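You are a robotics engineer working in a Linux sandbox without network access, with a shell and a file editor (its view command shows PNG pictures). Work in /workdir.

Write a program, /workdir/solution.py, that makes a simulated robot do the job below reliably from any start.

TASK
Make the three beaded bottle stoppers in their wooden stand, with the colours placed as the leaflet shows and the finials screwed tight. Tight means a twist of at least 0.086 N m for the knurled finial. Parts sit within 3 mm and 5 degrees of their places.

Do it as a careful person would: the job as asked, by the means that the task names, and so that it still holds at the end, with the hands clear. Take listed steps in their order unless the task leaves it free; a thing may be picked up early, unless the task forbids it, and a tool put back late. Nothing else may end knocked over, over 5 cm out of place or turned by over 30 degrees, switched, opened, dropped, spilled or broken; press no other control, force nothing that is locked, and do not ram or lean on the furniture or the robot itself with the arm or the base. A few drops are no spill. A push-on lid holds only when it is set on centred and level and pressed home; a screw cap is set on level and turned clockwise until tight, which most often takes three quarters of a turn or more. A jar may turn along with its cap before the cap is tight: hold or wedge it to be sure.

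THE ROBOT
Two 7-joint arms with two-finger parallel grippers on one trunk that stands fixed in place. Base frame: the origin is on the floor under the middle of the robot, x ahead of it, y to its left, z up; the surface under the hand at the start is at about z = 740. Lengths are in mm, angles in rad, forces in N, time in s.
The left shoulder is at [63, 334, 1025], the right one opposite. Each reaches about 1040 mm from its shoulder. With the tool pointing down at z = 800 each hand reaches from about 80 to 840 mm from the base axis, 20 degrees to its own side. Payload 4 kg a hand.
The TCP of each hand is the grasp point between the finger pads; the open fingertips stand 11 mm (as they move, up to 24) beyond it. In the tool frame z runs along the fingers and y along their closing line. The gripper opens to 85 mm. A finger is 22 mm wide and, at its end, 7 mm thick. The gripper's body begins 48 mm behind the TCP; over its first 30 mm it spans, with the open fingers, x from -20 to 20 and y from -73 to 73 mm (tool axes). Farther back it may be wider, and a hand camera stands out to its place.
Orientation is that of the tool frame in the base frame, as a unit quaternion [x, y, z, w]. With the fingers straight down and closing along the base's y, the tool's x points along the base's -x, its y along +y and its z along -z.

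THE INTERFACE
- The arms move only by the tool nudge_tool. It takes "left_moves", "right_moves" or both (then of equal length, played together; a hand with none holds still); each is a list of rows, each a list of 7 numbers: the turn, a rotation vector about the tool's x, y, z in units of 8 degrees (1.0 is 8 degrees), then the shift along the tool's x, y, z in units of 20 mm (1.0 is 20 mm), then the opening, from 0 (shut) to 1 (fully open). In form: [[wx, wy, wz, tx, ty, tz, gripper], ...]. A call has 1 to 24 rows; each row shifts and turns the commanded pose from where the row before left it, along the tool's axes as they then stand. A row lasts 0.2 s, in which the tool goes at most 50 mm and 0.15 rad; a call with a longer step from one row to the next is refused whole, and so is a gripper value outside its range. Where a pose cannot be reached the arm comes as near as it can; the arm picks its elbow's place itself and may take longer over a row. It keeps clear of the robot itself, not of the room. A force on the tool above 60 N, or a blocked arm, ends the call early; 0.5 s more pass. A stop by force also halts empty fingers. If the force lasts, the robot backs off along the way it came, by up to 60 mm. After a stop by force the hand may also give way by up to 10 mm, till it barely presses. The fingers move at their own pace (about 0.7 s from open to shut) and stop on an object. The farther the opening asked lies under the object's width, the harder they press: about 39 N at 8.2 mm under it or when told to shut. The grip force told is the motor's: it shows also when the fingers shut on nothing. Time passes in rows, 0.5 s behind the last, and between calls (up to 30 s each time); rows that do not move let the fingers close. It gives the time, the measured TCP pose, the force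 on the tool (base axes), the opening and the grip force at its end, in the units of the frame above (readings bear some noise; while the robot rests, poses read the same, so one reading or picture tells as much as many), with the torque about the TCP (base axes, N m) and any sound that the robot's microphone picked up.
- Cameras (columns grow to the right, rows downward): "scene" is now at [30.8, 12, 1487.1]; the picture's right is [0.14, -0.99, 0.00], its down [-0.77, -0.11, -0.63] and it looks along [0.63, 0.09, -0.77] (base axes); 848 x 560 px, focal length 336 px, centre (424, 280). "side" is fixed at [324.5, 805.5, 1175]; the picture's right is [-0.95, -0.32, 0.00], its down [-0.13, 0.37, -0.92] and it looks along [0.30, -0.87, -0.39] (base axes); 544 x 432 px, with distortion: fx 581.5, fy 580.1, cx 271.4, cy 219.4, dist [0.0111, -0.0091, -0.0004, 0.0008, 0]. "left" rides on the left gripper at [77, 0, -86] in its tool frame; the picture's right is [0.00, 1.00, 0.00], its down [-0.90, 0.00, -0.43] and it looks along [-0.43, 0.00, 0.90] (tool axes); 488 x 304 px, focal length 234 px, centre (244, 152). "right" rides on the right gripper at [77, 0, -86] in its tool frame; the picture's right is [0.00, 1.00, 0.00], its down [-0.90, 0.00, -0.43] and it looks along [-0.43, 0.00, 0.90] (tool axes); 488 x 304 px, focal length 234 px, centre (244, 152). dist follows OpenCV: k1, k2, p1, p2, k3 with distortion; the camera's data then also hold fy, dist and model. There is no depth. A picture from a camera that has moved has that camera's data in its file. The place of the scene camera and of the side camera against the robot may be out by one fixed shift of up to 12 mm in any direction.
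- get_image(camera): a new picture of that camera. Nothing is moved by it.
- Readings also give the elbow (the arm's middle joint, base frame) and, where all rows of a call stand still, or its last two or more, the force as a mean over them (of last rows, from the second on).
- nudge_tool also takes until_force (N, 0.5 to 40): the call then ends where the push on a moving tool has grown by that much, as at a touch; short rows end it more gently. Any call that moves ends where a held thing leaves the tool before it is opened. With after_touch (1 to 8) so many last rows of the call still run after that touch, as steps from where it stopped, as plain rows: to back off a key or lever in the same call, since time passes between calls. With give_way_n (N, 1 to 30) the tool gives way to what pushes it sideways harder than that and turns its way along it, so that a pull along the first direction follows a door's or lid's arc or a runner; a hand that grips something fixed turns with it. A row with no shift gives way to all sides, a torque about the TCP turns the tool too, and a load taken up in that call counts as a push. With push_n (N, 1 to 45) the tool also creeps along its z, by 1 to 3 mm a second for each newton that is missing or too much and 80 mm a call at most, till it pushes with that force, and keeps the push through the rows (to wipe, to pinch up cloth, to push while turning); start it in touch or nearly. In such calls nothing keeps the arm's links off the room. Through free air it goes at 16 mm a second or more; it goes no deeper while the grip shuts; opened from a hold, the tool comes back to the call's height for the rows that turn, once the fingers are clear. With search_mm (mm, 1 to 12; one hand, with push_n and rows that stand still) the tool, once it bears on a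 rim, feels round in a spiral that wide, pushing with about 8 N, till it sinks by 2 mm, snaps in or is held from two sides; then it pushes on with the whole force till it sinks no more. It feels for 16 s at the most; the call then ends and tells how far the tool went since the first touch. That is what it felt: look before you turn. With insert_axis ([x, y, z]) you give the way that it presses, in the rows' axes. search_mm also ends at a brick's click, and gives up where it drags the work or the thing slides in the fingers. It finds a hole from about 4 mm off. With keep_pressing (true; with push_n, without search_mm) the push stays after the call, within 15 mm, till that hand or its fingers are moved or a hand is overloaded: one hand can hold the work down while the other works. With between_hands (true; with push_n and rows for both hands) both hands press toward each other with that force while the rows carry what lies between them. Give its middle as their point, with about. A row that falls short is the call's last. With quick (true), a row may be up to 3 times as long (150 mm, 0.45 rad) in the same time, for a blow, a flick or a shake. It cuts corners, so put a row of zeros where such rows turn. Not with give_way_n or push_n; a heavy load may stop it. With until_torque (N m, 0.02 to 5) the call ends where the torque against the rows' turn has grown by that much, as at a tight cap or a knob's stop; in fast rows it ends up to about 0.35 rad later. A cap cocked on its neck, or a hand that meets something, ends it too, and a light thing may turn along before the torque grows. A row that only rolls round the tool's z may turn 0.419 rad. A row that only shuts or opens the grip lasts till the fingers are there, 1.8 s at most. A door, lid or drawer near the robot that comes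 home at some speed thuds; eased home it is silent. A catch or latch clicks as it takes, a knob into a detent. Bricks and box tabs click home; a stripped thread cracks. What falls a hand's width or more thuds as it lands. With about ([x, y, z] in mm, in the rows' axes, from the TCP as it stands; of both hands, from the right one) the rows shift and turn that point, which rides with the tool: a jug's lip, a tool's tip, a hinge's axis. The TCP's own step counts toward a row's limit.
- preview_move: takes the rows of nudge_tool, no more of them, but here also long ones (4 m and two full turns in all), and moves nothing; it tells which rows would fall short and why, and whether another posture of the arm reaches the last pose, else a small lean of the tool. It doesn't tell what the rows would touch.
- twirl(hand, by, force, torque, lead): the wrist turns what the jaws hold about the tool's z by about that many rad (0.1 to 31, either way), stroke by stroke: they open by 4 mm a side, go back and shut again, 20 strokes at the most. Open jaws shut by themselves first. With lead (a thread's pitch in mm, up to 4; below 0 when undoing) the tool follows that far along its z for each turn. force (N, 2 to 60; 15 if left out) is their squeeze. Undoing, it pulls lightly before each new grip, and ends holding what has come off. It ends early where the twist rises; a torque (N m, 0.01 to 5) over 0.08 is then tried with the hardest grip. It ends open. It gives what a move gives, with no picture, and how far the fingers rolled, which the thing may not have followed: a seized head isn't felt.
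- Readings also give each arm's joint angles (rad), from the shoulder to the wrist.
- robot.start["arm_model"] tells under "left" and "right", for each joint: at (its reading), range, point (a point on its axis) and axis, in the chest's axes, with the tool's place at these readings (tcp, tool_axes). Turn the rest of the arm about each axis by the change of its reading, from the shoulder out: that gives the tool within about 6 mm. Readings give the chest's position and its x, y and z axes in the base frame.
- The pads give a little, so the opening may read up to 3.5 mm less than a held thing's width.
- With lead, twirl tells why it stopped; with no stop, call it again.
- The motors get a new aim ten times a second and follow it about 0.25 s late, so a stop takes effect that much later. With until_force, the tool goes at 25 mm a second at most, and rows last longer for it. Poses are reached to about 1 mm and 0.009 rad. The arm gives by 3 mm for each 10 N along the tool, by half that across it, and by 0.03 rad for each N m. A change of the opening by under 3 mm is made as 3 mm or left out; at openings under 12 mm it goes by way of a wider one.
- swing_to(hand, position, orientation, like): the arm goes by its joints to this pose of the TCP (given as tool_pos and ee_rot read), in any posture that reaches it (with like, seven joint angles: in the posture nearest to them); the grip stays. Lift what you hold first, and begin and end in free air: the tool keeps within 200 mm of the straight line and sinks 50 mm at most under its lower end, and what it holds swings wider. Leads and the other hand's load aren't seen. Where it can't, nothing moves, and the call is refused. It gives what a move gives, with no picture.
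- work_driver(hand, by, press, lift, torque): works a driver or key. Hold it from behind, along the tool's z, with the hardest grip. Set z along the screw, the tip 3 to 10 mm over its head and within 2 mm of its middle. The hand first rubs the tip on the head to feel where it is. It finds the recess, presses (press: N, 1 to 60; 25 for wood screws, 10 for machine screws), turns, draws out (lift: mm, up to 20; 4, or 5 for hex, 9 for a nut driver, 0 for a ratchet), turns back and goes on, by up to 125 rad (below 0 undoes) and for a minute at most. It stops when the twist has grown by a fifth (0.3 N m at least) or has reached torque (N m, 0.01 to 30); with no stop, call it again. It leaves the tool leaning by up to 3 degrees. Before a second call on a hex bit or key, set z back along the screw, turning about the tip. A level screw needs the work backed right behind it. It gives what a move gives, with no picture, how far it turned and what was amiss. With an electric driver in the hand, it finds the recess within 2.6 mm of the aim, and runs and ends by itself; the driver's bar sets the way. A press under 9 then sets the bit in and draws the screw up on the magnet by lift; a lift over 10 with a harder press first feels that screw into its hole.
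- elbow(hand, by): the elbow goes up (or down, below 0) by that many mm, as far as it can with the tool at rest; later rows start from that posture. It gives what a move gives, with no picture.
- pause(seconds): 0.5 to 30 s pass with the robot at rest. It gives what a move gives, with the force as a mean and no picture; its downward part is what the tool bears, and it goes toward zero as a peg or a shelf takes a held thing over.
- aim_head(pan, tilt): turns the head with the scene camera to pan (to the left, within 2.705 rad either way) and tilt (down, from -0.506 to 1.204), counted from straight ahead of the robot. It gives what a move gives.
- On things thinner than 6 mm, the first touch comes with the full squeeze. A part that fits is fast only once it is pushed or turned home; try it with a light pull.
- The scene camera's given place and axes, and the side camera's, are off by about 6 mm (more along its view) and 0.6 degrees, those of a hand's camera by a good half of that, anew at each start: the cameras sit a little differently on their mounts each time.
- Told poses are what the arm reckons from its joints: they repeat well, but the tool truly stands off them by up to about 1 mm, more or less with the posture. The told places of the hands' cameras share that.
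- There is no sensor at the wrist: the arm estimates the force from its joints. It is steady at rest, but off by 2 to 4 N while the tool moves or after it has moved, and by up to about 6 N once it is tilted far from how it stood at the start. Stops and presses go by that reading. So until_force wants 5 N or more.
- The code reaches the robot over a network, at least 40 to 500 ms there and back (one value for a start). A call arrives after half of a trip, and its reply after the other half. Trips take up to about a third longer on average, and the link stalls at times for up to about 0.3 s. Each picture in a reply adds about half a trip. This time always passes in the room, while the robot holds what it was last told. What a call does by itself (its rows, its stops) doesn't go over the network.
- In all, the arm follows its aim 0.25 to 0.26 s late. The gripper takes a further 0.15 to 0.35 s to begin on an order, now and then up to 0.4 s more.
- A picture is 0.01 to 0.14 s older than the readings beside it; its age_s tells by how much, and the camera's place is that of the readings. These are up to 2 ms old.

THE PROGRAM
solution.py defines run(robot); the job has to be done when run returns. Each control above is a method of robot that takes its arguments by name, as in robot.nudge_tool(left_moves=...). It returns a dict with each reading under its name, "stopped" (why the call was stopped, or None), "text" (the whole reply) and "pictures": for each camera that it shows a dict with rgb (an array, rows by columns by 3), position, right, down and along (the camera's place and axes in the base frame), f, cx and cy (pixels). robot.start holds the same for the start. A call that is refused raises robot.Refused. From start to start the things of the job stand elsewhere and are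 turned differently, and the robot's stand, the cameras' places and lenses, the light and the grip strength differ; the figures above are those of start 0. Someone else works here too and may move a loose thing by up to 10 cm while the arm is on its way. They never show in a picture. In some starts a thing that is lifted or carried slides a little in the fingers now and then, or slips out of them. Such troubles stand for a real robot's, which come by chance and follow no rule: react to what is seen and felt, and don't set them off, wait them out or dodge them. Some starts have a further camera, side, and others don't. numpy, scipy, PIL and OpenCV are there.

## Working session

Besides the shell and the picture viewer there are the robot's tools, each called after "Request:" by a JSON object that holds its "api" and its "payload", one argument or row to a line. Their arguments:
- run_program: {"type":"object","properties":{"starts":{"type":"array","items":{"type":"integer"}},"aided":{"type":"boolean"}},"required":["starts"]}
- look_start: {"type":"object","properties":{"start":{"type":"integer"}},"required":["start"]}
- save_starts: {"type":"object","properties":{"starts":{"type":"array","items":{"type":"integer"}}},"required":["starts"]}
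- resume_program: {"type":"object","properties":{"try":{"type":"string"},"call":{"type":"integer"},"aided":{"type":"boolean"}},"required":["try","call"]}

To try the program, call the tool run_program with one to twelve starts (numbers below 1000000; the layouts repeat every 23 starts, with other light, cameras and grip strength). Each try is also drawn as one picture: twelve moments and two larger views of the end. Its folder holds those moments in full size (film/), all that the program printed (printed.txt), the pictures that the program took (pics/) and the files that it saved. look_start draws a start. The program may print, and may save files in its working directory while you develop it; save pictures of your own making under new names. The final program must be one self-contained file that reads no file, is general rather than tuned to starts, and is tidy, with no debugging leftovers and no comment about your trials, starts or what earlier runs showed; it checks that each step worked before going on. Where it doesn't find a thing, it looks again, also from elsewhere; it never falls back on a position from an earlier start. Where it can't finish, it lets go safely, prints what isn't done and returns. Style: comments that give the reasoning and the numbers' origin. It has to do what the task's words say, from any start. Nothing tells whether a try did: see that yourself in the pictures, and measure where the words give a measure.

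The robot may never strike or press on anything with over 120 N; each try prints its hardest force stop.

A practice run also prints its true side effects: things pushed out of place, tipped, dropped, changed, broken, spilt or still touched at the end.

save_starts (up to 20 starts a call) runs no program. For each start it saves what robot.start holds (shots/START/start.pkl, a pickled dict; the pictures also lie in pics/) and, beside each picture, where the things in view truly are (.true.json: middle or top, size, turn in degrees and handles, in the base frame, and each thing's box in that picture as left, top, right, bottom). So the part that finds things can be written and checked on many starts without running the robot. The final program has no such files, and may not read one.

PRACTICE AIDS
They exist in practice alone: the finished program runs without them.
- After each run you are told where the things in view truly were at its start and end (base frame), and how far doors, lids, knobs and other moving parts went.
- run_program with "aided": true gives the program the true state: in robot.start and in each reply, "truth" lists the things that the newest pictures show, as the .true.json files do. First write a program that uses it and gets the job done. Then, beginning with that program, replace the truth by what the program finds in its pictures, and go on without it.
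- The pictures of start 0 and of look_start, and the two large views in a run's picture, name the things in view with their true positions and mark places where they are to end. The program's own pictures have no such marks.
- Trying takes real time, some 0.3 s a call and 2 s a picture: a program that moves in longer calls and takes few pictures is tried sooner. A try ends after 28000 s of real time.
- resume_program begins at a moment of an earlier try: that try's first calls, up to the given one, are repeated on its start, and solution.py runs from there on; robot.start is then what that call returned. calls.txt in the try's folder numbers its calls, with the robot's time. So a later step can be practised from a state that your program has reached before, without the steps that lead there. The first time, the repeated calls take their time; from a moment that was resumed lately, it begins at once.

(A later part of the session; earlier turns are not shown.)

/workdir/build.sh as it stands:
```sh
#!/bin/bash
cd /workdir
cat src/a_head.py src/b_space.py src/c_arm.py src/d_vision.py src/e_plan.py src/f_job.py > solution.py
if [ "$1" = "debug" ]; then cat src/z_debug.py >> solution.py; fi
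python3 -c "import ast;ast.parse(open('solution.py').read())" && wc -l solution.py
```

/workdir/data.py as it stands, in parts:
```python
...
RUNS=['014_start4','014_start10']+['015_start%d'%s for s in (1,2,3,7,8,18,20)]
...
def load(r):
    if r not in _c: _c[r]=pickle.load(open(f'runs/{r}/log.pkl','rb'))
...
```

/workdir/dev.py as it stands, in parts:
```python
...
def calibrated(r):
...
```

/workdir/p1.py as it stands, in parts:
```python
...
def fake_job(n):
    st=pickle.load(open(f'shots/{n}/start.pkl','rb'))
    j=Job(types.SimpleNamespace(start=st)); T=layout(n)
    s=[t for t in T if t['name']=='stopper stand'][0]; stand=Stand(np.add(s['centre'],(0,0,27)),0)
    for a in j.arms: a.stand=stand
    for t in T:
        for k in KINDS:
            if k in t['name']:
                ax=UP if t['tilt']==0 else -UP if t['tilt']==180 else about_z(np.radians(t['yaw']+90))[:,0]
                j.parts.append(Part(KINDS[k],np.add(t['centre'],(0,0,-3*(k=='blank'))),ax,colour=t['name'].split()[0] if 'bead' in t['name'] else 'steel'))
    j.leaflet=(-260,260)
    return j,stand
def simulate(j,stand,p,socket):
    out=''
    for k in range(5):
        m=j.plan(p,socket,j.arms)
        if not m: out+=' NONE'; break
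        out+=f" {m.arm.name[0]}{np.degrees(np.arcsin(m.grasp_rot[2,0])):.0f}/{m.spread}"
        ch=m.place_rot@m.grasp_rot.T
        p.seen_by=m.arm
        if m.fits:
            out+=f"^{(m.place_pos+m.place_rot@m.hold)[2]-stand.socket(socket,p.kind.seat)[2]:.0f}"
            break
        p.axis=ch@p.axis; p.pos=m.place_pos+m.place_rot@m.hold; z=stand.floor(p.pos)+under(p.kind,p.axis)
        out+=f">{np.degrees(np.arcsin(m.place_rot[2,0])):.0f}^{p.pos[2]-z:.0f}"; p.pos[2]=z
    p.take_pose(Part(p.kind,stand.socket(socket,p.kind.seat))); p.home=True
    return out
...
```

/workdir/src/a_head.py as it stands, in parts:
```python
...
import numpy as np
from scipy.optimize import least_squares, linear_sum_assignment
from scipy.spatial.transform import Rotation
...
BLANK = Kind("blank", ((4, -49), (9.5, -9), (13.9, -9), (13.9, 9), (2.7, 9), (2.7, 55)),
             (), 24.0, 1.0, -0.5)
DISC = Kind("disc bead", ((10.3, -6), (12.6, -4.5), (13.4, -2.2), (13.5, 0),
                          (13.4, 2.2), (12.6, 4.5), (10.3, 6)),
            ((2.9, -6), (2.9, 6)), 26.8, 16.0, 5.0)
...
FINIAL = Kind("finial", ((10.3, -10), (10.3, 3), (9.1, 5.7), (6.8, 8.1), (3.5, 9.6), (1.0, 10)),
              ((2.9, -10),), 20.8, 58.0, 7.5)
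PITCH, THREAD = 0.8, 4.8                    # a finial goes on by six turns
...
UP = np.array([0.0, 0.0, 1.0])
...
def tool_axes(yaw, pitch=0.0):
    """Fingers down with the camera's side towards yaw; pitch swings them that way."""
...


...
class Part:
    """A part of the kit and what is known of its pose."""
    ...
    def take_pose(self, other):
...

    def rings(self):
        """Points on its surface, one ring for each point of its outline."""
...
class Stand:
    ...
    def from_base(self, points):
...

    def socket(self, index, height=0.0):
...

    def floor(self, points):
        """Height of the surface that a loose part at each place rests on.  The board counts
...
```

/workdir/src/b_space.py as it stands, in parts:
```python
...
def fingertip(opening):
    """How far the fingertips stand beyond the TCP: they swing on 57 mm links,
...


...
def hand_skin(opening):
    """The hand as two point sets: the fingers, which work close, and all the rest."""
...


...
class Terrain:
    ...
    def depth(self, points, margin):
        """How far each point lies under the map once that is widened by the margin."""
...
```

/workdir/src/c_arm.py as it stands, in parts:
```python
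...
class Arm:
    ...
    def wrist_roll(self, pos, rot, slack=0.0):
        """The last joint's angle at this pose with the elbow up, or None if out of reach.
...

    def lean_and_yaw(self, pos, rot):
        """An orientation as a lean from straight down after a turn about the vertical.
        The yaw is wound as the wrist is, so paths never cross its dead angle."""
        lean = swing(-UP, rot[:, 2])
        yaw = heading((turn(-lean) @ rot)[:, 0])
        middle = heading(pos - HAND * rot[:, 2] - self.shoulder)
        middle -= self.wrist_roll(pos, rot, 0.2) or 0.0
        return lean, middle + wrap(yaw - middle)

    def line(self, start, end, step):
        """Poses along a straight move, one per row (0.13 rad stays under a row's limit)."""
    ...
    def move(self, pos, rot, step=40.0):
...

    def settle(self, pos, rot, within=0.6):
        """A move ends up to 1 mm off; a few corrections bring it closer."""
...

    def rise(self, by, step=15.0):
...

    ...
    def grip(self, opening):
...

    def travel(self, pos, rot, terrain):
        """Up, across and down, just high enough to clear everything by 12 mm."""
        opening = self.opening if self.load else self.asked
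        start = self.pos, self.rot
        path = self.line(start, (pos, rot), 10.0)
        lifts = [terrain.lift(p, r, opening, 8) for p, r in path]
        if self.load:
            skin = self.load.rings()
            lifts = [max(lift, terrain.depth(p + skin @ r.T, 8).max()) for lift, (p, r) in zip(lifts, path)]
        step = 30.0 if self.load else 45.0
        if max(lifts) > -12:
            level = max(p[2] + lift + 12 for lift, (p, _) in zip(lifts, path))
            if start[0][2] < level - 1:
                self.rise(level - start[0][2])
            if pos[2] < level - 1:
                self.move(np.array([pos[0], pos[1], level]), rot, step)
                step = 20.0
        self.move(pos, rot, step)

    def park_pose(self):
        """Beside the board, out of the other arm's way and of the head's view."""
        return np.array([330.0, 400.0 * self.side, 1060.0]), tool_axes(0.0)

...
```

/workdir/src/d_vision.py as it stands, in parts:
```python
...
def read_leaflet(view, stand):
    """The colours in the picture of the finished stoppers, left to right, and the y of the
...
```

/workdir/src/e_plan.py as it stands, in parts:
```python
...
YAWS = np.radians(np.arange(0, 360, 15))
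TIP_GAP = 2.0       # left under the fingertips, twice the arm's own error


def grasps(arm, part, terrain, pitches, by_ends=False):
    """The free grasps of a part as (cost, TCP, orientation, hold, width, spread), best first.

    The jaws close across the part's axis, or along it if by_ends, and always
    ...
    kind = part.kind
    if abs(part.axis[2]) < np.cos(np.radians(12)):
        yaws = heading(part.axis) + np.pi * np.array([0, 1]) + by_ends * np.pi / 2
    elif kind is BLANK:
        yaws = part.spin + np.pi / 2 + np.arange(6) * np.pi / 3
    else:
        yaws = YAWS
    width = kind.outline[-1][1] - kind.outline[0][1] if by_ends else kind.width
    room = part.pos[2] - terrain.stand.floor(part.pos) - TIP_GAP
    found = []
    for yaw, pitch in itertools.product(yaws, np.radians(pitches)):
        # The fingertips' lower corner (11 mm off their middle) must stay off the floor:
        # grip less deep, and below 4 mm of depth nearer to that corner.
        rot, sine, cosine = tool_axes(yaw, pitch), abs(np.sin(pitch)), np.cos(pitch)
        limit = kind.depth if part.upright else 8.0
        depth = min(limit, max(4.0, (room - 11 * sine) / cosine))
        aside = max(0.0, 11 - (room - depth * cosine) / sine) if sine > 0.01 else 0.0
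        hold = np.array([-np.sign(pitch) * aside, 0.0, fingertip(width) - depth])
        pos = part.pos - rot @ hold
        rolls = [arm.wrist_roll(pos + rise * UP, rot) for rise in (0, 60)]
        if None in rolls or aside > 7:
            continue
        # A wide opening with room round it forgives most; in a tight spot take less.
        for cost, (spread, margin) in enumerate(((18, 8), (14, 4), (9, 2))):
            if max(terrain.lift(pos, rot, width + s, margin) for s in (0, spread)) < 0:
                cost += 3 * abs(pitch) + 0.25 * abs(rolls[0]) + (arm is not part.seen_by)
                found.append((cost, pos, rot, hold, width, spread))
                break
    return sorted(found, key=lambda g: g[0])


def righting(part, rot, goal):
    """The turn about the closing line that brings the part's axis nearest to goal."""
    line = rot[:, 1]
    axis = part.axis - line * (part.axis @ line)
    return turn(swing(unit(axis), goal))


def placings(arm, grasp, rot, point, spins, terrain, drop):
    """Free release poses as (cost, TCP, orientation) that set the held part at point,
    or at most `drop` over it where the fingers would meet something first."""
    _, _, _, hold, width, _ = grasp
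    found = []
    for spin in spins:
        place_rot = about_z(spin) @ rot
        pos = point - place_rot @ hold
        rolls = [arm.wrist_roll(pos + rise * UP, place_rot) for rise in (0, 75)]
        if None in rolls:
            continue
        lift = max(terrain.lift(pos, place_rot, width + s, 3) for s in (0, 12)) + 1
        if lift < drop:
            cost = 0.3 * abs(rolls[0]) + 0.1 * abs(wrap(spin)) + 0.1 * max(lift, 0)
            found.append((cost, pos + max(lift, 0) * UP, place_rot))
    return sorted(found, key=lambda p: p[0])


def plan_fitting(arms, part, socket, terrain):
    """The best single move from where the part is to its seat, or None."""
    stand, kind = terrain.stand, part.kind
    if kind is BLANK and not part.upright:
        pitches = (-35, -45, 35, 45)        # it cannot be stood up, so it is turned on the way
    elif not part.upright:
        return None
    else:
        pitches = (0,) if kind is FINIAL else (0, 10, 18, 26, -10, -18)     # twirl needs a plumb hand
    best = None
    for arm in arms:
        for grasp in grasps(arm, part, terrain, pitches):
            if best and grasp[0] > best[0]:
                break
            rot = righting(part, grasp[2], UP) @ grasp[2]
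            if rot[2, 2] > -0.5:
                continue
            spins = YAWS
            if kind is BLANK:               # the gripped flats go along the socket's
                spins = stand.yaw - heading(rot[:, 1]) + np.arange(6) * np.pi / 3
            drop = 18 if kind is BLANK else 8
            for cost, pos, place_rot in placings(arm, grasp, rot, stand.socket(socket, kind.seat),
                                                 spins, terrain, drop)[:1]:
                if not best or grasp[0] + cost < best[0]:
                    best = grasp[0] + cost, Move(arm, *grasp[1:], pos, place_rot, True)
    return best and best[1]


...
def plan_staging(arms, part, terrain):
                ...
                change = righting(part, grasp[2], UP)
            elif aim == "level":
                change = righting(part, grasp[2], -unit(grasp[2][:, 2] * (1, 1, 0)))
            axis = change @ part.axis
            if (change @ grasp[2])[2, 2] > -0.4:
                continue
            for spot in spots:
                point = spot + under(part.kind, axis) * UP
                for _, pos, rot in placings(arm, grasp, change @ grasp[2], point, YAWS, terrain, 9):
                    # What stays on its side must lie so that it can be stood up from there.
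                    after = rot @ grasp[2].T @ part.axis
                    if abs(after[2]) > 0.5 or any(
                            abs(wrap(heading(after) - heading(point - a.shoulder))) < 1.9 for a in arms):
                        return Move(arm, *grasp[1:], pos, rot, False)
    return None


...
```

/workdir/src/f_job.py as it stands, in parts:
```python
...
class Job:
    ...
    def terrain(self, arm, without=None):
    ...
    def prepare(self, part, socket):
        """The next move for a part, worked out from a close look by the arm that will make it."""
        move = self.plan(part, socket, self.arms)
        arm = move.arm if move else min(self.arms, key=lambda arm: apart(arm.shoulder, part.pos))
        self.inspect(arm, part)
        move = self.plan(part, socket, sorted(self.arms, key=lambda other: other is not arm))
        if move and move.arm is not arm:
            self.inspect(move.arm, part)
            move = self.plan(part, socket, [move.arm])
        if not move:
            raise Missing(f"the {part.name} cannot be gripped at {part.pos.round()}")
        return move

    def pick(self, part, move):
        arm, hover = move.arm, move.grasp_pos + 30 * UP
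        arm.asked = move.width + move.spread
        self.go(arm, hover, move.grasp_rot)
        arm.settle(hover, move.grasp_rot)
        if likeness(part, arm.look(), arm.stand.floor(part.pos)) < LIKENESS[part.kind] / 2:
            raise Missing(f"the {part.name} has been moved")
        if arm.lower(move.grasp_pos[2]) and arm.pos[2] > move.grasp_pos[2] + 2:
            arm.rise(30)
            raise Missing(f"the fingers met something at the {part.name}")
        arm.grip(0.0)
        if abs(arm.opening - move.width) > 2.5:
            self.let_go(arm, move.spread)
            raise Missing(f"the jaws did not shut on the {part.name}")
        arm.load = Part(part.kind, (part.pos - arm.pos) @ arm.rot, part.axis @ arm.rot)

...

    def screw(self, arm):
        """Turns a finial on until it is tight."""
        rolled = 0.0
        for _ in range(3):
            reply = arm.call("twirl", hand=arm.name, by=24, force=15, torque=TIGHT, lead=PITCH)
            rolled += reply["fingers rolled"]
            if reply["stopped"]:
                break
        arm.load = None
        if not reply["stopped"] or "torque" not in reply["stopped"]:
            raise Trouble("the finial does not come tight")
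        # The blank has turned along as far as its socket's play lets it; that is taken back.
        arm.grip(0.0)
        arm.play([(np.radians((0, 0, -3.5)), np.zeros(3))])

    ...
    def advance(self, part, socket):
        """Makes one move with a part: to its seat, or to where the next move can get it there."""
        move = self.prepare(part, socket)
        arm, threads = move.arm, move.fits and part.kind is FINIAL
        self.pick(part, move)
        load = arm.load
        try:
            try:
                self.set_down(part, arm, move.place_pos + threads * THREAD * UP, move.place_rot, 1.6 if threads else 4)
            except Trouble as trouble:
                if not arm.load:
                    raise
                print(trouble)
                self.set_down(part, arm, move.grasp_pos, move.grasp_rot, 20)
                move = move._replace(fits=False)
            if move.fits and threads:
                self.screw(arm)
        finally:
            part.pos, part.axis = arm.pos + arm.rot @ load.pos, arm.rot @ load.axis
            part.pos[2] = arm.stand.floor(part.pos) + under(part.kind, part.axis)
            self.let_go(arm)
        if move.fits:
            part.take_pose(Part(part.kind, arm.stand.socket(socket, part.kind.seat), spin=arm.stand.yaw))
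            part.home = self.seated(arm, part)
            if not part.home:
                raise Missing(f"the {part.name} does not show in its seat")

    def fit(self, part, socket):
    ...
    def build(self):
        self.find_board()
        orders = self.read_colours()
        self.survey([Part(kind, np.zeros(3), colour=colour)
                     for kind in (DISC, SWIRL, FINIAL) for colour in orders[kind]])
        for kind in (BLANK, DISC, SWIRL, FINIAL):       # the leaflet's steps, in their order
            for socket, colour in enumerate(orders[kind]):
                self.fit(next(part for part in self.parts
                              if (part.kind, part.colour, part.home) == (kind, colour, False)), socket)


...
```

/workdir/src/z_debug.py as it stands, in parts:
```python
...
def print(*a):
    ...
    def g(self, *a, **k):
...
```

```bash
cd /workdir && cat > p3.py <<'E'
from p1 import *
for n,name in ((4,'blue'),(5,'blue'),(10,'blue')):
    j,stand=fake_job(n)
    for kind in (BLANK,DISC):
        for s,p in enumerate([p for p in j.parts if p.kind is kind]): p.take_pose(Part(kind,stand.socket(s,kind.seat)))
    p=[p for p in j.parts if p.colour==name][0]; ter=j.terrain(j.arms[0],p)
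    print(n,stand.from_base(p.pos))
    for a in j.arms:
        R=[]
        for yaw in YAWS:
            for pitch in np.radians((0,10,18,26,34,-10,-18,-26)):
                rot=tool_axes(yaw,pitch); pos=p.pos-rot@(0,0,fingertip(32.8)-8)
                if a.wrist_roll(pos,rot) is None or a.wrist_roll(pos+60*UP,rot) is None: continue
                f,r=hand_skin(42); df=ter.depth(pos+f@rot.T,2); dr=ter.depth(pos+r@rot.T,7)+5
                R.append((round(max(df.max(),dr.max()),1),round(np.degrees(yaw)),round(np.degrees(pitch)),round(df.max(),1),f[df.argmax()].round(),round(dr.max(),1),r[dr.argmax()].round()))
        for r in sorted(R,key=lambda r:r[0])[:4]: print('  ',a.name,*r)
E
python3 p3.py; python3 - <<'E'
from dev import *
for r in RUNS:
    V,arms,ts,st=calibrated(r)
    print(r,[ (lambda x:x and x[1])(read_leaflet(v,st[v.name])) for v in V if v.tag=='leaflet'])
E
```

```text
4 [ 75. 102. -41.]
   left 4.9 0 0 -6.1 [-11.  21.  22.] 4.9 [-20. -43. -16.]
   left 4.9 15 0 -6.1 [-11.  21.  22.] 4.9 [-10. -43. -16.]
   left 4.9 30 0 -6.1 [-11.  21.  22.] 4.9 [ 10. -43. -16.]
   left 4.9 45 0 -6.1 [-11.  21.  22.] 4.9 [ 20. -43. -16.]
   right 35.9 60 26 23.1 [-11. -36. -10.] 35.9 [-22. -51. -69.]
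   right 37.7 15 26 -2.0 [-11.  21.  22.] 37.7 [-49.   5. -80.]
   right 37.7 30 26 -2.0 [-11.  21.  22.] 37.7 [-49. -15. -80.]
   right 37.7 45 26 7.1 [-11. -28. -28.] 37.7 [-49. -25. -80.]
5 [ 75. 106. -41.]
   left 4.9 0 0 -6.1 [-11.  21.  22.] 4.9 [-20. -43. -16.]
   left 4.9 15 0 -6.1 [-11.  21.  22.] 4.9 [-20. -43. -16.]
   left 4.9 30 0 -6.1 [-11.  21.  22.] 4.9 [  0. -43. -16.]
   left 4.9 45 0 -6.1 [-11.  21.  22.] 4.9 [ 10. -43. -16.]
   right 24.2 60 18 3.4 [-11. -32. -28.] 24.2 [-42. -42. -80.]
   right 29.7 15 18 -3.0 [-11.  21.  22.] 29.7 [-60.  15. -80.]
   right 29.7 30 18 -3.0 [-11.  21.  22.] 29.7 [-60.  -5. -80.]
   right 29.7 45 18 -3.0 [-11.  21.  22.] 29.7 [-60. -25. -80.]
10 [ 75. -99. -41.]
   left 26.3 315 18 -3.0 [-11.  21.  22.] 26.3 [-49.  25. -80.]
   left 29.7 330 18 -3.0 [-11.  21.  22.] 29.7 [-60.   5. -80.]
   left 34.6 0 26 -2.0 [-11.  21.  22.] 34.6 [-42. -32. -80.]
   left 34.6 180 -26 -2.0 [11. 21. 22.] 34.6 [ 42.  32. -80.]
   right 9.0 90 34 2.5 [  2. -28.  22.] 9.0 [ 20. -43. -16.]
   right 13.3 90 18 2.5 [  7. -28.  22.] 13.3 [ 10. -43. -16.]
   right 13.3 270 -18 2.5 [-7. 24. 22.] 13.3 [-10.  32. -16.]
   right 13.7 90 26 1.3 [  7. -28.  22.] 13.7 [ 10. -43. -16.]
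014_start4 [np.float64(-1.0), np.float64(1.0)]
014_start10 [np.float64(-2.0), np.float64(2.0)]
015_start1 [np.float64(-55.0), np.float64(-55.0)]
015_start2 [np.float64(-3.0), np.float64(-3.0)]
015_start3 [np.float64(0.0), np.float64(1.0)]
015_start7 [np.float64(25.0), np.float64(25.0)]
015_start8 [np.float64(1.0), np.float64(0.0)]
015_start18 [np.float64(0.0), np.float64(0.0)]
015_start20 [np.float64(1.0), np.float64(1.0)]
```

```bash
cd /workdir && python3 - <<'E'
p='src/c_arm.py'; s=open(p).read()
a=s.index('    def travel('); b=s.index('    def park_pose')
s=s[:a]+'''    def travel(self, pos, rot, terrain):
        """Goes straight as seen from above, and only as high as it must to clear all by
        about 12 mm: height costs reach, and a part that slips should not fall far."""
        path = self.line((self.pos, self.rot), (pos, rot), 10.0)
        lifts = [terrain.lift(p, r, self.opening if self.load else self.asked, 8) for p, r in path]
        if self.load:
            skin = self.load.rings()
            lifts = np.maximum(lifts, [terrain.depth(p + skin @ r.T, 8).max() for p, r in path])
        direct = np.array([p[2] for p, _ in path])
        heights = np.maximum(direct, maximum_filter1d(direct + lifts + 12, 3))
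        if heights[0] > direct[0] + 1:
            self.rise(heights[0] - direct[0])
        at, step = 0, 30.0 if self.load else 45.0
        while at < len(path) - 1:           # each leg goes as far as a straight line stays clear
            at = max(end for end in range(at + 1, len(path))
                     if (np.linspace(heights[at], heights[end], end - at + 1) > heights[at:end + 1] - 2).all())
            self.move(np.append(path[at][0][:2], heights[at]), path[at][1], step)
        if heights[-1] > pos[2] + 1:
            self.move(pos, rot, 20.0)

'''+s[b:]
s=s.replace('''    def lean_and_yaw(''','''    def reaches(self, pos, rot, rise):
        """The wrist's roll at a pose that the arm reaches and can rise from, else None."""
        return None if self.wrist_roll(pos + rise * UP, rot, 0.12) is None else self.wrist_roll(pos, rot)

    def lean_and_yaw(''')
open(p,'w').write(s)
p='src/a_head.py'; s=open(p).read()
s=s.replace("from scipy.optimize","from scipy.ndimage import maximum_filter1d\nfrom scipy.optimize")
open(p,'w').write(s)
p='src/e_plan.py'; s=open(p).read()
a=s.index('    room = part.pos[2]'); b=s.index('def righting')
s=s[:a]+'''    found = []
    for yaw, pitch in itertools.product(yaws, np.radians(pitches)):
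        rot, sine, cosine = tool_axes(yaw, pitch), abs(np.sin(pitch)), np.cos(pitch)
        # The fingertips' lower corner (11 mm off their middle) must stay off the floor:
        # grip less deep, and at the least depth nearer to that corner.
        room = part.pos[2] - terrain.stand.floor(part.pos + np.outer((-1, 1), rot[:, 1]) * width / 2).min() - TIP_GAP
        depth = min(kind.depth if part.upright else 8.0, max(LEAST_DEPTH, (room - 11 * sine) / cosine))
        aside = -np.sign(pitch) * max(0.0, 11 - (room - depth * cosine) / max(sine, 0.01))
        for cost, (spread, margin, shift) in enumerate(SNUGNESS):
            pos = part.pos - rot @ (aside + shift, 0.0, fingertip(width) - depth)
            roll = arm.reaches(pos, rot, 50)
            if roll is None or abs(aside + shift) > 7:
                continue
            lift = max(0.0, *(terrain.lift(pos, rot, width + s, margin) for s in (0, spread)))
            if lift <= (cost > 1) * max(0.0, depth - LEAST_DEPTH):
                pos = pos + lift * UP
                cost += 0.3 * lift + 3 * abs(pitch) + 0.25 * abs(roll) + (arm is not part.seen_by)
                found.append((cost, pos, rot, (part.pos - pos) @ rot, width, spread))
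                break
    return sorted(found, key=lambda g: g[0])


'''+s[b:]
s=s.replace('''TIP_GAP = 2.0       # left under the fingertips, twice the arm's own error
''','''TIP_GAP = 2.0       # left under the fingertips, twice the arm's own error
LEAST_DEPTH = 3.5   # the pads must pass a round part's middle, or it squirts out
# Spread, margin round the fingers, and shift across the pads.  A wide opening with room
# round it forgives most; a tight spot needs less of both and a grip off the pads' middle.
SNUGNESS = ((18, 8, 0), (14, 4, 0), (9, 2, 0), (9, 2, 5), (9, 2, -5))
''')
s=s.replace('''def placings(arm, grasp, rot, point, spins, terrain, drop):
    """Free release poses as (cost, TCP, orientation) that set the held part at point,
    or at most `drop` over it where the fingers would meet something first."""''','''def placings(arm, grasp, rot, point, spins, terrain, drop, rise):
    """Free release poses as (cost, TCP, orientation) that set the held part at point, or at
    most `drop` over it where the fingers would meet something first, coming from `rise` higher."""''')
s=s.replace('''        rolls = [arm.wrist_roll(pos + rise * UP, place_rot) for rise in (0, 75)]
        if None in rolls:
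            continue''','''        roll = arm.reaches(pos, place_rot, rise)
        if roll is None:
            continue''').replace("0.3 * abs(rolls[0]) + 0.1 * abs(wrap","0.3 * abs(roll) + 0.1 * abs(wrap")
s=s.replace('''            drop = 18 if kind is BLANK else 8
''','''            drop, rise = 18 if kind is BLANK else 8, 45 if kind is FINIAL else 80
''').replace("spins, terrain, drop)[:1]","spins, terrain, drop, rise)[:1]").replace("YAWS, terrain, 9):","YAWS, terrain, 9, 50):")
open(p,'w').write(s)
p='p1.py'; s=open(p).read()
s=s.replace("j.leaflet=(-260,260)","m={1:-55,7:25}.get(n,0); j.leaflet=(m-225,m+225)")
s=s.replace("enumerate([p for p in j.parts if p.kind is kind])","enumerate(sorted([p for p in j.parts if p.kind is kind],key=lambda p:{'white':0,'yellow':1,'purple':2,'blue':0,'green':1,'orange':2}.get(p.colour,-p.pos[1]-.01*p.pos[0])))")
s=s.replace('''/{m.spread}"''','''"+(f"/{m.spread}" if m.spread<18 else '')+(f"x{m.hold[0]:.0f}" if abs(m.hold[0])>.5 else '')''')
open(p,'w').write(s)
E
python3 p1.py $(seq 0 22)
```

```text
0 (12) [613.  90.] || l0^0, l0^0, l0^0, || l0^0, l0^0, l0^0, || l0/14^0, l0^0, l0^0, || l0^0, r0^0, r0/9x5^0, 3s
1 (12) [663. -60.] || l10^1, r10^1, r0^0, || l0^0, l10/14^2, l18/14^3, || r10/14^0, r0^0, r18^0, || l0^0, r0^0, r-35>55^2 r0^0, 3s
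2 (12) [663. -60.] || l10^1, r10^1, r0^0, || l0^0, l10/14^2, l18/14^3, || r18^0, r-35>55^0 r-35>55^2 r0^0, r0^0, || l0^0, r0^0, r-35x2>55^4 r0^0, 3s
3 (12) [613.  90.] || l0^0, l0^0, l0^0, || l0^0, l0^0, l0^0, || l0^0, l0^0, r10^0, || l0^0, r0^0, r18/14>18^0 r-35x2>55^3 r0^0, 2s
4 (12) [663.  40.] || l0^0, l0^0, l10^1, || l0^0, l0^0, l10/14^2, || l-10/9x6^0, l0^0, r0^0, || r0>0^0 l0^0, r0>0^0 l0^0, r18>18^0 r-35x2>55^3 r0^0, 3s
5 (12) [613.  40.] || l0^0, l0^0, l0^0, || l0^0, l0^0, l0^0, || l-10/9x-4^0, r0^0, l0^0, || l0/9^0, r0^0, r0^0, 2s
6 (12) [613. 140.] || l0^0, l0^0, l0^0, || l0^0, l0^0, l0^0, || l18^0, l0^0, r0/14^0, || l0^0, r0>0^0 l0^0, r0^0, 3s
7 (12) [613.  90.] || l0^0, l0^0, l0^0, || l0^0, l0^0, l0^0, || l10^0, l0^0, l-10^0, || l0/9x-5^0, r0>0^0 l0^0, r10>10^0 r-35x2>55^3 r0^0, 3s
8 (12) [663.  90.] || l0^0, l0^0, l0^0, || l0^0, l0^0, l0^0, || r18^0, r-35/9>55^0 r10^0, r10^0, || l0^0, r0/9x5>0^0 l0^0, r-35x2>55^4 l0^0, 3s
9 (12) [613. -60.] || l0^0, l0^0, r0^0, || l0^0, l0^0, l10/14^2, || r10^0, r0^0, r0^0, || r0^0, r0^0, r0^0, 2s
10 (12) [663. -10.] || l10^1, l0^0, l10^1, || l0^0, l0^0, l10/14^2, || r26/9x5^0, r10^0, l10/9^0, || r0>0^0 l0^0, r10>10^-0 r0^0, r-35x2>55^3 r-35x2>55^3 r0^0, 3s
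11 (12) [613.  90.] || l0^0, l0^0, l0^0, || l0^0, l0^0, l0^0, || l10^0, l10^0, l0^0, || r0>0^0 l0^0, l0^0, r0^0, 3s
12 (12) [663.  90.] || l0^0, l0^0, l0^0, || l0^0, l0^0, l0^0, || l18^0, l0^0, r10^0, || l0^0, r0>0^0 l0^0, r0>0^0 l0^0, 3s
13 (12) [613. -10.] || l0^0, l0^0, l0^0, || l0^0, l0^0, l0^0, || r0^0, r0^0, l10^0, || r0^0, r0^0, r0^0, 3s
14 (12) [663.  90.] || l0^0, l0^0, l0^0, || l0^0, l0^0, l0^0, || l10/14^0, l0^0, l10^0, || l0/14^0, r0>0^0 l0^0, r0>0^0 l0^0, 3s
15 (12) [613.  90.] || l0^0, l0^0, l0^0, || l0^0, l0^0, l0^0, || r10^0, l0^0, r10^0, || l0^0, r0/9x5^0, r0^0, 2s
16 (12) [613. -10.] || l0^0, l0^0, l0^0, || l0^0, l0^0, l0^0, || r10^0, r0^0, r0^0, || l0^0, r0^0, r0^0, 3s
17 (12) [613.  90.] || l0^0, l0^0, l0^0, || l0^0, l0^0, l0^0, || r10^0, l0^0, l0^0, || l0^0, r0>0^0 l0^0, r0^0, 3s
18 (12) [663.  40.] || l0^0, l0^0, l10^1, || l0^0, l0^0, l10/14^2, || r18^0, r10^0, l10^0, || l0^0, r0>0^0 l0^0, r10>10^0 r-35x2>55^3 r0^0, 3s
19 (12) [613. -10.] || l0^0, l0^0, l0^0, || l0^0, l0^0, l0^0, || l10^0, r0^0, r0^0, || l0^0, r0^0, r0^0, 3s
20 (12) [613. -60.] || l0^0, l0^0, r0^0, || l0^0, l0^0, l10/14^2, || r10^0, r0^0, r0^0, || r0^0, r0^0, r-35x2>55^4 r0^0, 3s
21 (12) [613. -10.] || l0^0, l0^0, l0^0, || l0^0, l0^0, l0^0, || l0/14^0, r0^0, r0^0, || r0^0, r0^0, r0^0, 3s
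22 (12) [613. -10.] || l0^0, l0^0, l0^0, || l0^0, l0^0, l0^0, || r0^0, l0^0, l10^0, || r0^0, r0^0, r0^0, 3s
```

```bash
cd /workdir && python3 - <<'E'
p='src/f_job.py'; s=open(p).read()
s=s.replace('''        arm, hover = move.arm, move.grasp_pos + 30 * UP
        arm.asked = move.width + move.spread
''','''        arm = move.arm
        arm.asked = move.width + move.spread
        hover = move.grasp_pos + max(30, self.terrain(arm).lift(move.grasp_pos, move.grasp_rot, arm.asked, 4) + 5) * UP
''')
s=s.replace('''    def screw(self, arm):
        """Turns a finial on until it is tight."""
        rolled = 0.0
''','''    def screw(self, arm, socket):
        """Turns a finial that stands on its rod until it is tight."""
        arm.grip(FINIAL.width + 12)         # whatever the grip was, the wrist must turn about the rod
        arm.settle(arm.stand.socket(socket, FINIAL.seat + THREAD + fingertip(FINIAL.width) - FINIAL.depth), arm.rot)
        rolled = 0.0
''')
s=s.replace('''        arm.load = None
        if not reply["stopped"] or''','''        if not reply["stopped"] or''')
s=s.replace("self.screw(arm)","self.screw(arm, socket)")
s=s.replace('''                self.fit(next(part for part in self.parts
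                              if (part.kind, part.colour, part.home) == (kind, colour, False)), socket)
''','''                spare = [part for part in self.parts if (part.kind, part.colour, part.home) == (kind, colour, False)]
                self.fit(max(spare, key=lambda part: part.pos[1] + 0.1 * part.pos[0]), socket)
''')
open(p,'w').write(s)
E
./build.sh debug
```

```text
1298 solution.py
```

Request:
{"api": "run_program", "payload": {
  "starts": [0,13],
  "aided": true
}}

```text
start 0: the program ran to its end; ended at 1340 s after 439 calls; force stops 0; side effects: none; picture: runs/016_start0/film.png
truly, at the start (base frame, mm): stopper blank middle [703.0, 255.0, 810.0], turned -90.0 degrees; white disc bead middle [563.0, 330.0, 766.0], turned -90.0 degrees; blue swirl bead middle [706.0, 194.0, 767.0], turned -49.0 degrees; stopper blank middle [633.0, 255.0, 810.0], turned -90.0 degrees; yellow disc bead middle [703.0, 330.0, 766.0], turned -90.0 degrees; green swirl bead middle [481.0, 28.0, 767.0], turned -125.0 degrees; stopper blank middle [563.0, 255.0, 810.0], turned -90.0 degrees; purple disc bead middle [633.0, 330.0, 766.0], turned -90.0 degrees; orange swirl bead middle [737.0, 116.0, 767.0], turned -24.0 degrees; knurled finial middle [669.0, -232.0, 750.0], turned 9.0 degrees; knurled finial middle [758.0, -196.0, 764.0], turned 0.0 degrees; knurled finial middle [499.0, 108.0, 764.0], turned -170.0 degrees; stopper stand middle [613.0, 90.0, 781.0], turned -90.0 degrees; stopper board middle [613.0, 90.0, 769.0], turned -90.0 degrees
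truly, at the end (base frame, mm): stopper blank middle [614.0, 158.0, 812.0], turned -89.0 degrees; white disc bead middle [614.0, 158.0, 824.0], turned -43.0 degrees; blue swirl bead middle [614.0, 158.0, 843.0], turned 13.0 degrees; stopper blank middle [613.0, 90.0, 812.0], turned -87.0 degrees; yellow disc bead middle [613.0, 91.0, 824.0], turned -59.0 degrees; green swirl bead middle [613.0, 90.0, 843.0], turned -126.0 degrees; stopper blank middle [613.0, 22.0, 812.0], turned -87.0 degrees; purple disc bead middle [613.0, 22.0, 824.0], turned -60.0 degrees; orange swirl bead middle [613.0, 22.0, 843.0], turned -62.0 degrees; knurled finial middle [613.0, 22.0, 866.0], turned -61.0 degrees; knurled finial middle [613.0, 90.0, 866.0], turned 6.0 degrees; knurled finial middle [614.0, 158.0, 866.0], turned -143.0 degrees
[95] the steel blank stays 5 mm over its place
[281] no orange swirl bead at [740. 118. 767.]
[438] The three stoppers are built and tight.

start 13: the program ran to its end; ended at 1221 s after 388 calls; force stops 0; side effects: none; picture: runs/016_start13/film.png
truly, at the start (base frame, mm): stopper blank middle [703.0, 155.0, 810.0], turned -90.0 degrees; white disc bead middle [563.0, 230.0, 766.0], turned -90.0 degrees; blue swirl bead middle [714.0, -196.0, 767.0], turned -48.0 degrees; stopper blank middle [633.0, 155.0, 810.0], turned -90.0 degrees; yellow disc bead middle [703.0, 230.0, 766.0], turned -90.0 degrees; green swirl bead middle [472.0, -132.0, 767.0], turned -1.0 degrees; stopper blank middle [563.0, 155.0, 810.0], turned -90.0 degrees; purple disc bead middle [633.0, 230.0, 766.0], turned -90.0 degrees; orange swirl bead middle [758.0, 12.0, 767.0], turned -168.0 degrees; knurled finial middle [595.0, -192.0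, 764.0], turned 54.0 degrees; knurled finial middle [592.0, -264.0, 764.0], turned 150.0 degrees; knurled finial middle [525.0, -262.0, 764.0], turned 75.0 degrees; stopper stand middle [613.0, -10.0, 781.0], turned -90.0 degrees; stopper board middle [613.0, -10.0, 769.0], turned -90.0 degrees
truly, at the end (base frame, mm): stopper blank middle [613.0, 58.0, 812.0], turned -90.0 degrees; white disc bead middle [612.0, 58.0, 824.0], turned -63.0 degrees; blue swirl bead middle [613.0, 58.0, 843.0], turned 39.0 degrees; stopper blank middle [612.0, -10.0, 812.0], turned -87.0 degrees; yellow disc bead middle [612.0, -10.0, 824.0], turned -58.0 degrees; green swirl bead middle [613.0, -9.0, 843.0], turned 1.0 degrees; stopper blank middle [613.0, -78.0, 812.0], turned -87.0 degrees; purple disc bead middle [613.0, -78.0, 824.0], turned -79.0 degrees; orange swirl bead middle [613.0, -78.0, 843.0], turned -169.0 degrees; knurled finial middle [613.0, 58.0, 866.0], turned 77.0 degrees; knurled finial middle [612.0, -10.0, 866.0], turned 160.0 degrees; knurled finial middle [612.0, -78.0, 866.0], turned 80.0 degrees
[91] the part left the fingers
[387] The three stoppers are built and tight.
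```

```bash
cd /workdir && cut -c1-210 runs/016_start0/notes.txt
```

```text
[20] calibrated left [613.8  91.9 808.1] 0.26 mount [1.  0.2 0.9] [0.1  0.14 0.15]
[37] calibrated right [613.   89.7 807.5] 0.03 mount [-3.1  1.9 -1.6] [ 0.59  0.23 -0.22]
[39] leaflet [('blue', 'green', 'orange'), ('white', 'yellow', 'purple')] (np.float64(-224.0), np.float64(226.0))
[57] survey steel blank [563. 254.]; steel blank [633. 255.]; steel blank [703. 255.]; white disc bead [563. 330.]; yellow disc bead [703. 328.]; purple disc bead [633. 330.]; blue swirl bead [705. 192.]; green
[62]    like inspect 0.63 0.56
[62] inspect left steel blank [703.  257.  807.1] ax [0. 0. 1.] err [-0.   2.   0.1] tilt 0
[62] move left fits True pitch 0->0 spread 18 hold [ 0.   0.  24.7] to [613.5 159.9 833.8]
[65]    like pick 0.53
[67] picked steel blank opening 24.0 load [ 0.3 -0.8 24. ]
[73] set down off [ 0.  -0.6  2.9] stop False
[77]    like seated 0.58
[77] seated True err [-0.5  1.9  0.1] tilt 0
[81]    like inspect 0.60 0.53
[81] inspect left steel blank [633.  256.9 807.1] ax [0. 0. 1.] err [-0.   1.9  0.1] tilt 0
[81] move left fits True pitch 0->0 spread 18 hold [ 0.   0.  24.7] to [613.8  91.9 833.8]
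[84]    like pick 0.48
[86] picked steel blank opening 24.0 load [-0.  -0.4 25.5]
[94]   nudge_tool {'push_n': 6, 'search_mm': 4, 'insert_axis': [-0.0024479412173853865, -0.0014191253664155674, 0.9999959968254826]} -> stopped in row 2 (left hand): it sank and bears again, or is held from two
[95] PRINT the steel blank stays 5 mm over its place
[102] set down off [0.2 0.1 4.5] stop True
[108]    like inspect 0.64 0.50
[108] inspect left steel blank [632.8 257.2 807.1] ax [0. 0. 1.] err [-0.2  1.2  0.1] tilt 1
[108] move left fits True pitch 0->0 spread 18 hold [ 0.   0.  24.7] to [613.8  91.9 833.8]
[112]    like pick 0.50
[114] picked steel blank opening 24.0 load [-0.3 -0.1 24.4]
[121] set down off [-0.3 -0.5 -0.1] stop False
[125]    like seated 0.59
[125] seated True err [-0.2  0.9  0.1] tilt 0
[129]    like inspect 0.61 0.55
[129] inspect left steel blank [564.  256.7 807.1] ax [0. 0. 1.] err [1.  1.7 0.1] tilt 0
[129] move left fits True pitch 0->0 spread 18 hold [ 0.   0.  24.7] to [614.1  23.9 833.8]
[133]    like pick 0.59
[135] picked steel blank opening 24.0 load [-0.7 -1.1 24.6]
[143] set down off [ 0.  -0.4  1.4] stop False
[147]    like seated 0.59
[147] seated True err [1.1 0.9 0.1] tilt 0
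[155]    like inspect 1.06 0.86
[155] inspect left white disc bead [563.5 331.7 766.1] ax [0. 0. 1.] err [0.5 1.7 0.1] tilt 0
[155] move left fits True pitch 0->0 spread 18 hold [ 0.  0. 19.] to [613.5 159.9 843.1]
[158]    like pick 1.03
[160] picked white disc bead opening 26.8 load [ 0.1 -0.2 18.8]
[167] set down off [-0.1  0.   0. ] stop False
[173]    like seated 0.54
[173] seated True err [0.5 0.9 0.1] tilt 0
[182]    like inspect 0.98 1.00
[182] inspect left yellow disc bead [703.5 331.8 766.1] ax [0. 0. 1.] err [0.5 1.8 0.1] tilt 0
[182] move left fits True pitch 0->0 spread 18 hold [ 0.  0. 19.] to [613.8  91.9 843.1]
[185]    like pick 0.98
[187] picked yellow disc bead opening 26.8 load [ 0.3 -0.1 19.2]
[194] set down off [ 0.1 -0.2  0.3] stop False
[198]    like seated 0.69
[198] seated True err [-0.2  0.9  0.1] tilt 0
[207]    like inspect 1.03 1.04
[207] inspect left purple disc bead [634.  332.  766.1] ax [0. 0. 1.] err [1.  2.  0.1] tilt 0
[207] move left fits True pitch 0->0 spread 18 hold [ 0.  0. 19.] to [614.1  23.9 843.1]
[210]    like pick 1.03
[212] picked purple disc bead opening 26.8 load [-0.4 -0.7 18.8]
[219] set down off [ 0.2 -0.1 -0.1] stop False
[223]    like seated 0.59
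[223] seated True err [0.1 0.9 0.1] tilt 0
[233]    like inspect 0.90 0.84
[233] inspect left blue swirl bead [707.1 196.  767.1] ax [0. 0. 1.] err [1.1 2.  0.1] tilt 0
[233] move left fits True pitch 0->0 spread 14 hold [ 0.   0.  14.5] to [613.5 159.9 857.6]
[236]    like pick 0.96
[238] picked blue swirl bead opening 32.8 load [-0.3  0.3 13.6]
[244] set down off [ 0.5  0.  -0.9] stop False
[248]    like seated 0.58
[248] seated True err [-0.5  0.9  0.1] tilt 0
[253]    like inspect 0.76 0.85
[253] inspect left green swirl bead [482.1  29.5 767.1] ax [0. 0. 1.] err [1.1 1.5 0.1] tilt 0
[253] move left fits True pitch 0->0 spread 18 hold [ 0.   0.  14.5] to [613.8  91.9 857.6]
[256]    like pick 0.79
[258] picked green swirl bead opening 32.8 load [-0.  -0.7 15.5]
[265] set down off [ 0.1 -0.2  1.1] stop False
[269]    like seated 0.62
[269] seated True err [-0.2  0.9  0.1] tilt 0
[281]    like inspect 0.12 0.13 0.10 0.05 -0.00
[281] PRINT no orange swirl bead at [740. 118. 767.]
[300] survey orange swirl bead [692. 150.]; steel finial [500. 109.]; steel finial [ 761. -195.]; steel finial [ 671. -234.]
[314]    like inspect 0.77 0.78
[314] inspect left orange swirl bead [692.8 148.7 767.1] ax [0. 0. 1.] err [1.8 1.7 0.1] tilt 0
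[314] move left fits True pitch 0->0 spread 18 hold [ 0.   0.  14.5] to [614.1  23.9 857.6]
[322]    like pick 0.84
[324] picked orange swirl bead opening 32.8 load [-0.6  0.6 15. ]
[333] set down off [1.  0.9 0.3] stop False
[337]    like seated 0.86
[337] seated True err [1.1 1.9 0.1] tilt 0
[346]    like inspect 0.47 0.64 0.58
[346] inspect left steel finial [500.  109.6 764.1] ax [0. 0. 1.] err [1.  1.6 0.1] tilt 0
[346] move left fits True pitch 0->0 spread 18 hold [ 0.   0.  16.8] to [613.5 159.9 882.9]
[349]    like pick 0.50
[351] picked steel finial opening 20.4 load [ 0.  -0.  16.4]
[362] set down off [ 0.3 -0.1  2. ] stop False
[365]   twirl {'hand': 'left', 'by': 24, 'force': 15, 'torque': 0.17, 'lead': 0.8} -> None pos [613.5 158.4 886.5] rolled 15.882 open 31.6
[366]   twirl {'hand': 'left', 'by': 24, 'force': 15, 'torque': 0.17, 'lead': 0.8} -> None pos [613.9 159.2 885.2] rolled 15.708 open 31.6
[367]   twirl {'hand': 'left', 'by': 24, 'force': 15, 'torque': 0.17, 'lead': 0.8} -> the twist at the wrist rose to the torque asked for pos [614.  160.7 884.8] rolled 5.62 open 32.0
[373]    like seated 0.47
[373] seated True err [-0.5  0.9  0.1] tilt 0
[381]    like inspect 0.50 0.58 0.66
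[381] inspect right steel finial [ 757.8 -196.5  763.5] ax [0. 0. 1.] err [-0.2 -0.5 -0.5] tilt 0
[381] move right fits True pitch 0->0 spread 18 hold [ 0.   0.  16.8] to [613.   89.7 882.3]
[385]    like pick 0.52
[387] picked steel finial opening 20.8 load [ 0.1 -0.5 17.1]
[394] set down off [-0.7  1.1  0.1] stop False
[399]   twirl {'hand': 'right', 'by': 24, 'force': 15, 'torque': 0.17, 'lead': 0.8} -> None pos [612.9  90.5 884.8] rolled 15.184 open 31.6
[400]   twirl {'hand': 'right', 'by': 24, 'force': 15, 'torque': 0.17, 'lead': 0.8} -> None pos [612.6  89.8 883.6] rolled 15.708 open 31.6
[401]   twirl {'hand': 'right', 'by': 24, 'force': 15, 'torque': 0.17, 'lead': 0.8} -> the twist at the wrist rose to the torque asked for pos [612.4  89.9 883.1] rolled 7.086 open 31.6
[407]    like seated 0.53
[407] seated True err [ 0.  -0.3 -0.5] tilt 0
[415]    like inspect 0.54 0.48 0.50
[415] inspect right steel finial [ 668.2 -233.1  749.5] ax [0. 0. 1.] err [-0.8 -1.1 -0.5] tilt 0
[415] move right fits True pitch 0->0 spread 9 hold [ 5.  -0.  16.8] to [608.7  19.2 882.3]
[419]    like pick 0.44
[421] picked steel finial opening 20.8 load [ 5.4  0.6 16.5]
[427] set down off [-0.7  0.  -0.6] stop False
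[430]   twirl {'hand': 'right', 'by': 24, 'force': 15, 'torque': 0.17, 'lead': 0.8} -> None pos [612.3  22.6 885.4] rolled 15.533 open 31.6
[431]   twirl {'hand': 'right', 'by': 24, 'force': 15, 'torque': 0.17, 'lead': 0.8} -> None pos [613.4  23.  883.2] rolled 15.708 open 31.6
[432]   twirl {'hand': 'right', 'by': 24, 'force': 15, 'torque': 0.17, 'lead': 0.8} -> the twist at the wrist rose to the torque asked for pos [613.4  22.5 882.5] rolled 6.632 open 31.6
[438]    like seated 0.57
[438] seated True err [ 0.  -0.3 -0.5] tilt 0
[438] PRINT The three stoppers are built and tight.
[439] real 1484 s, robot 1339.8
```

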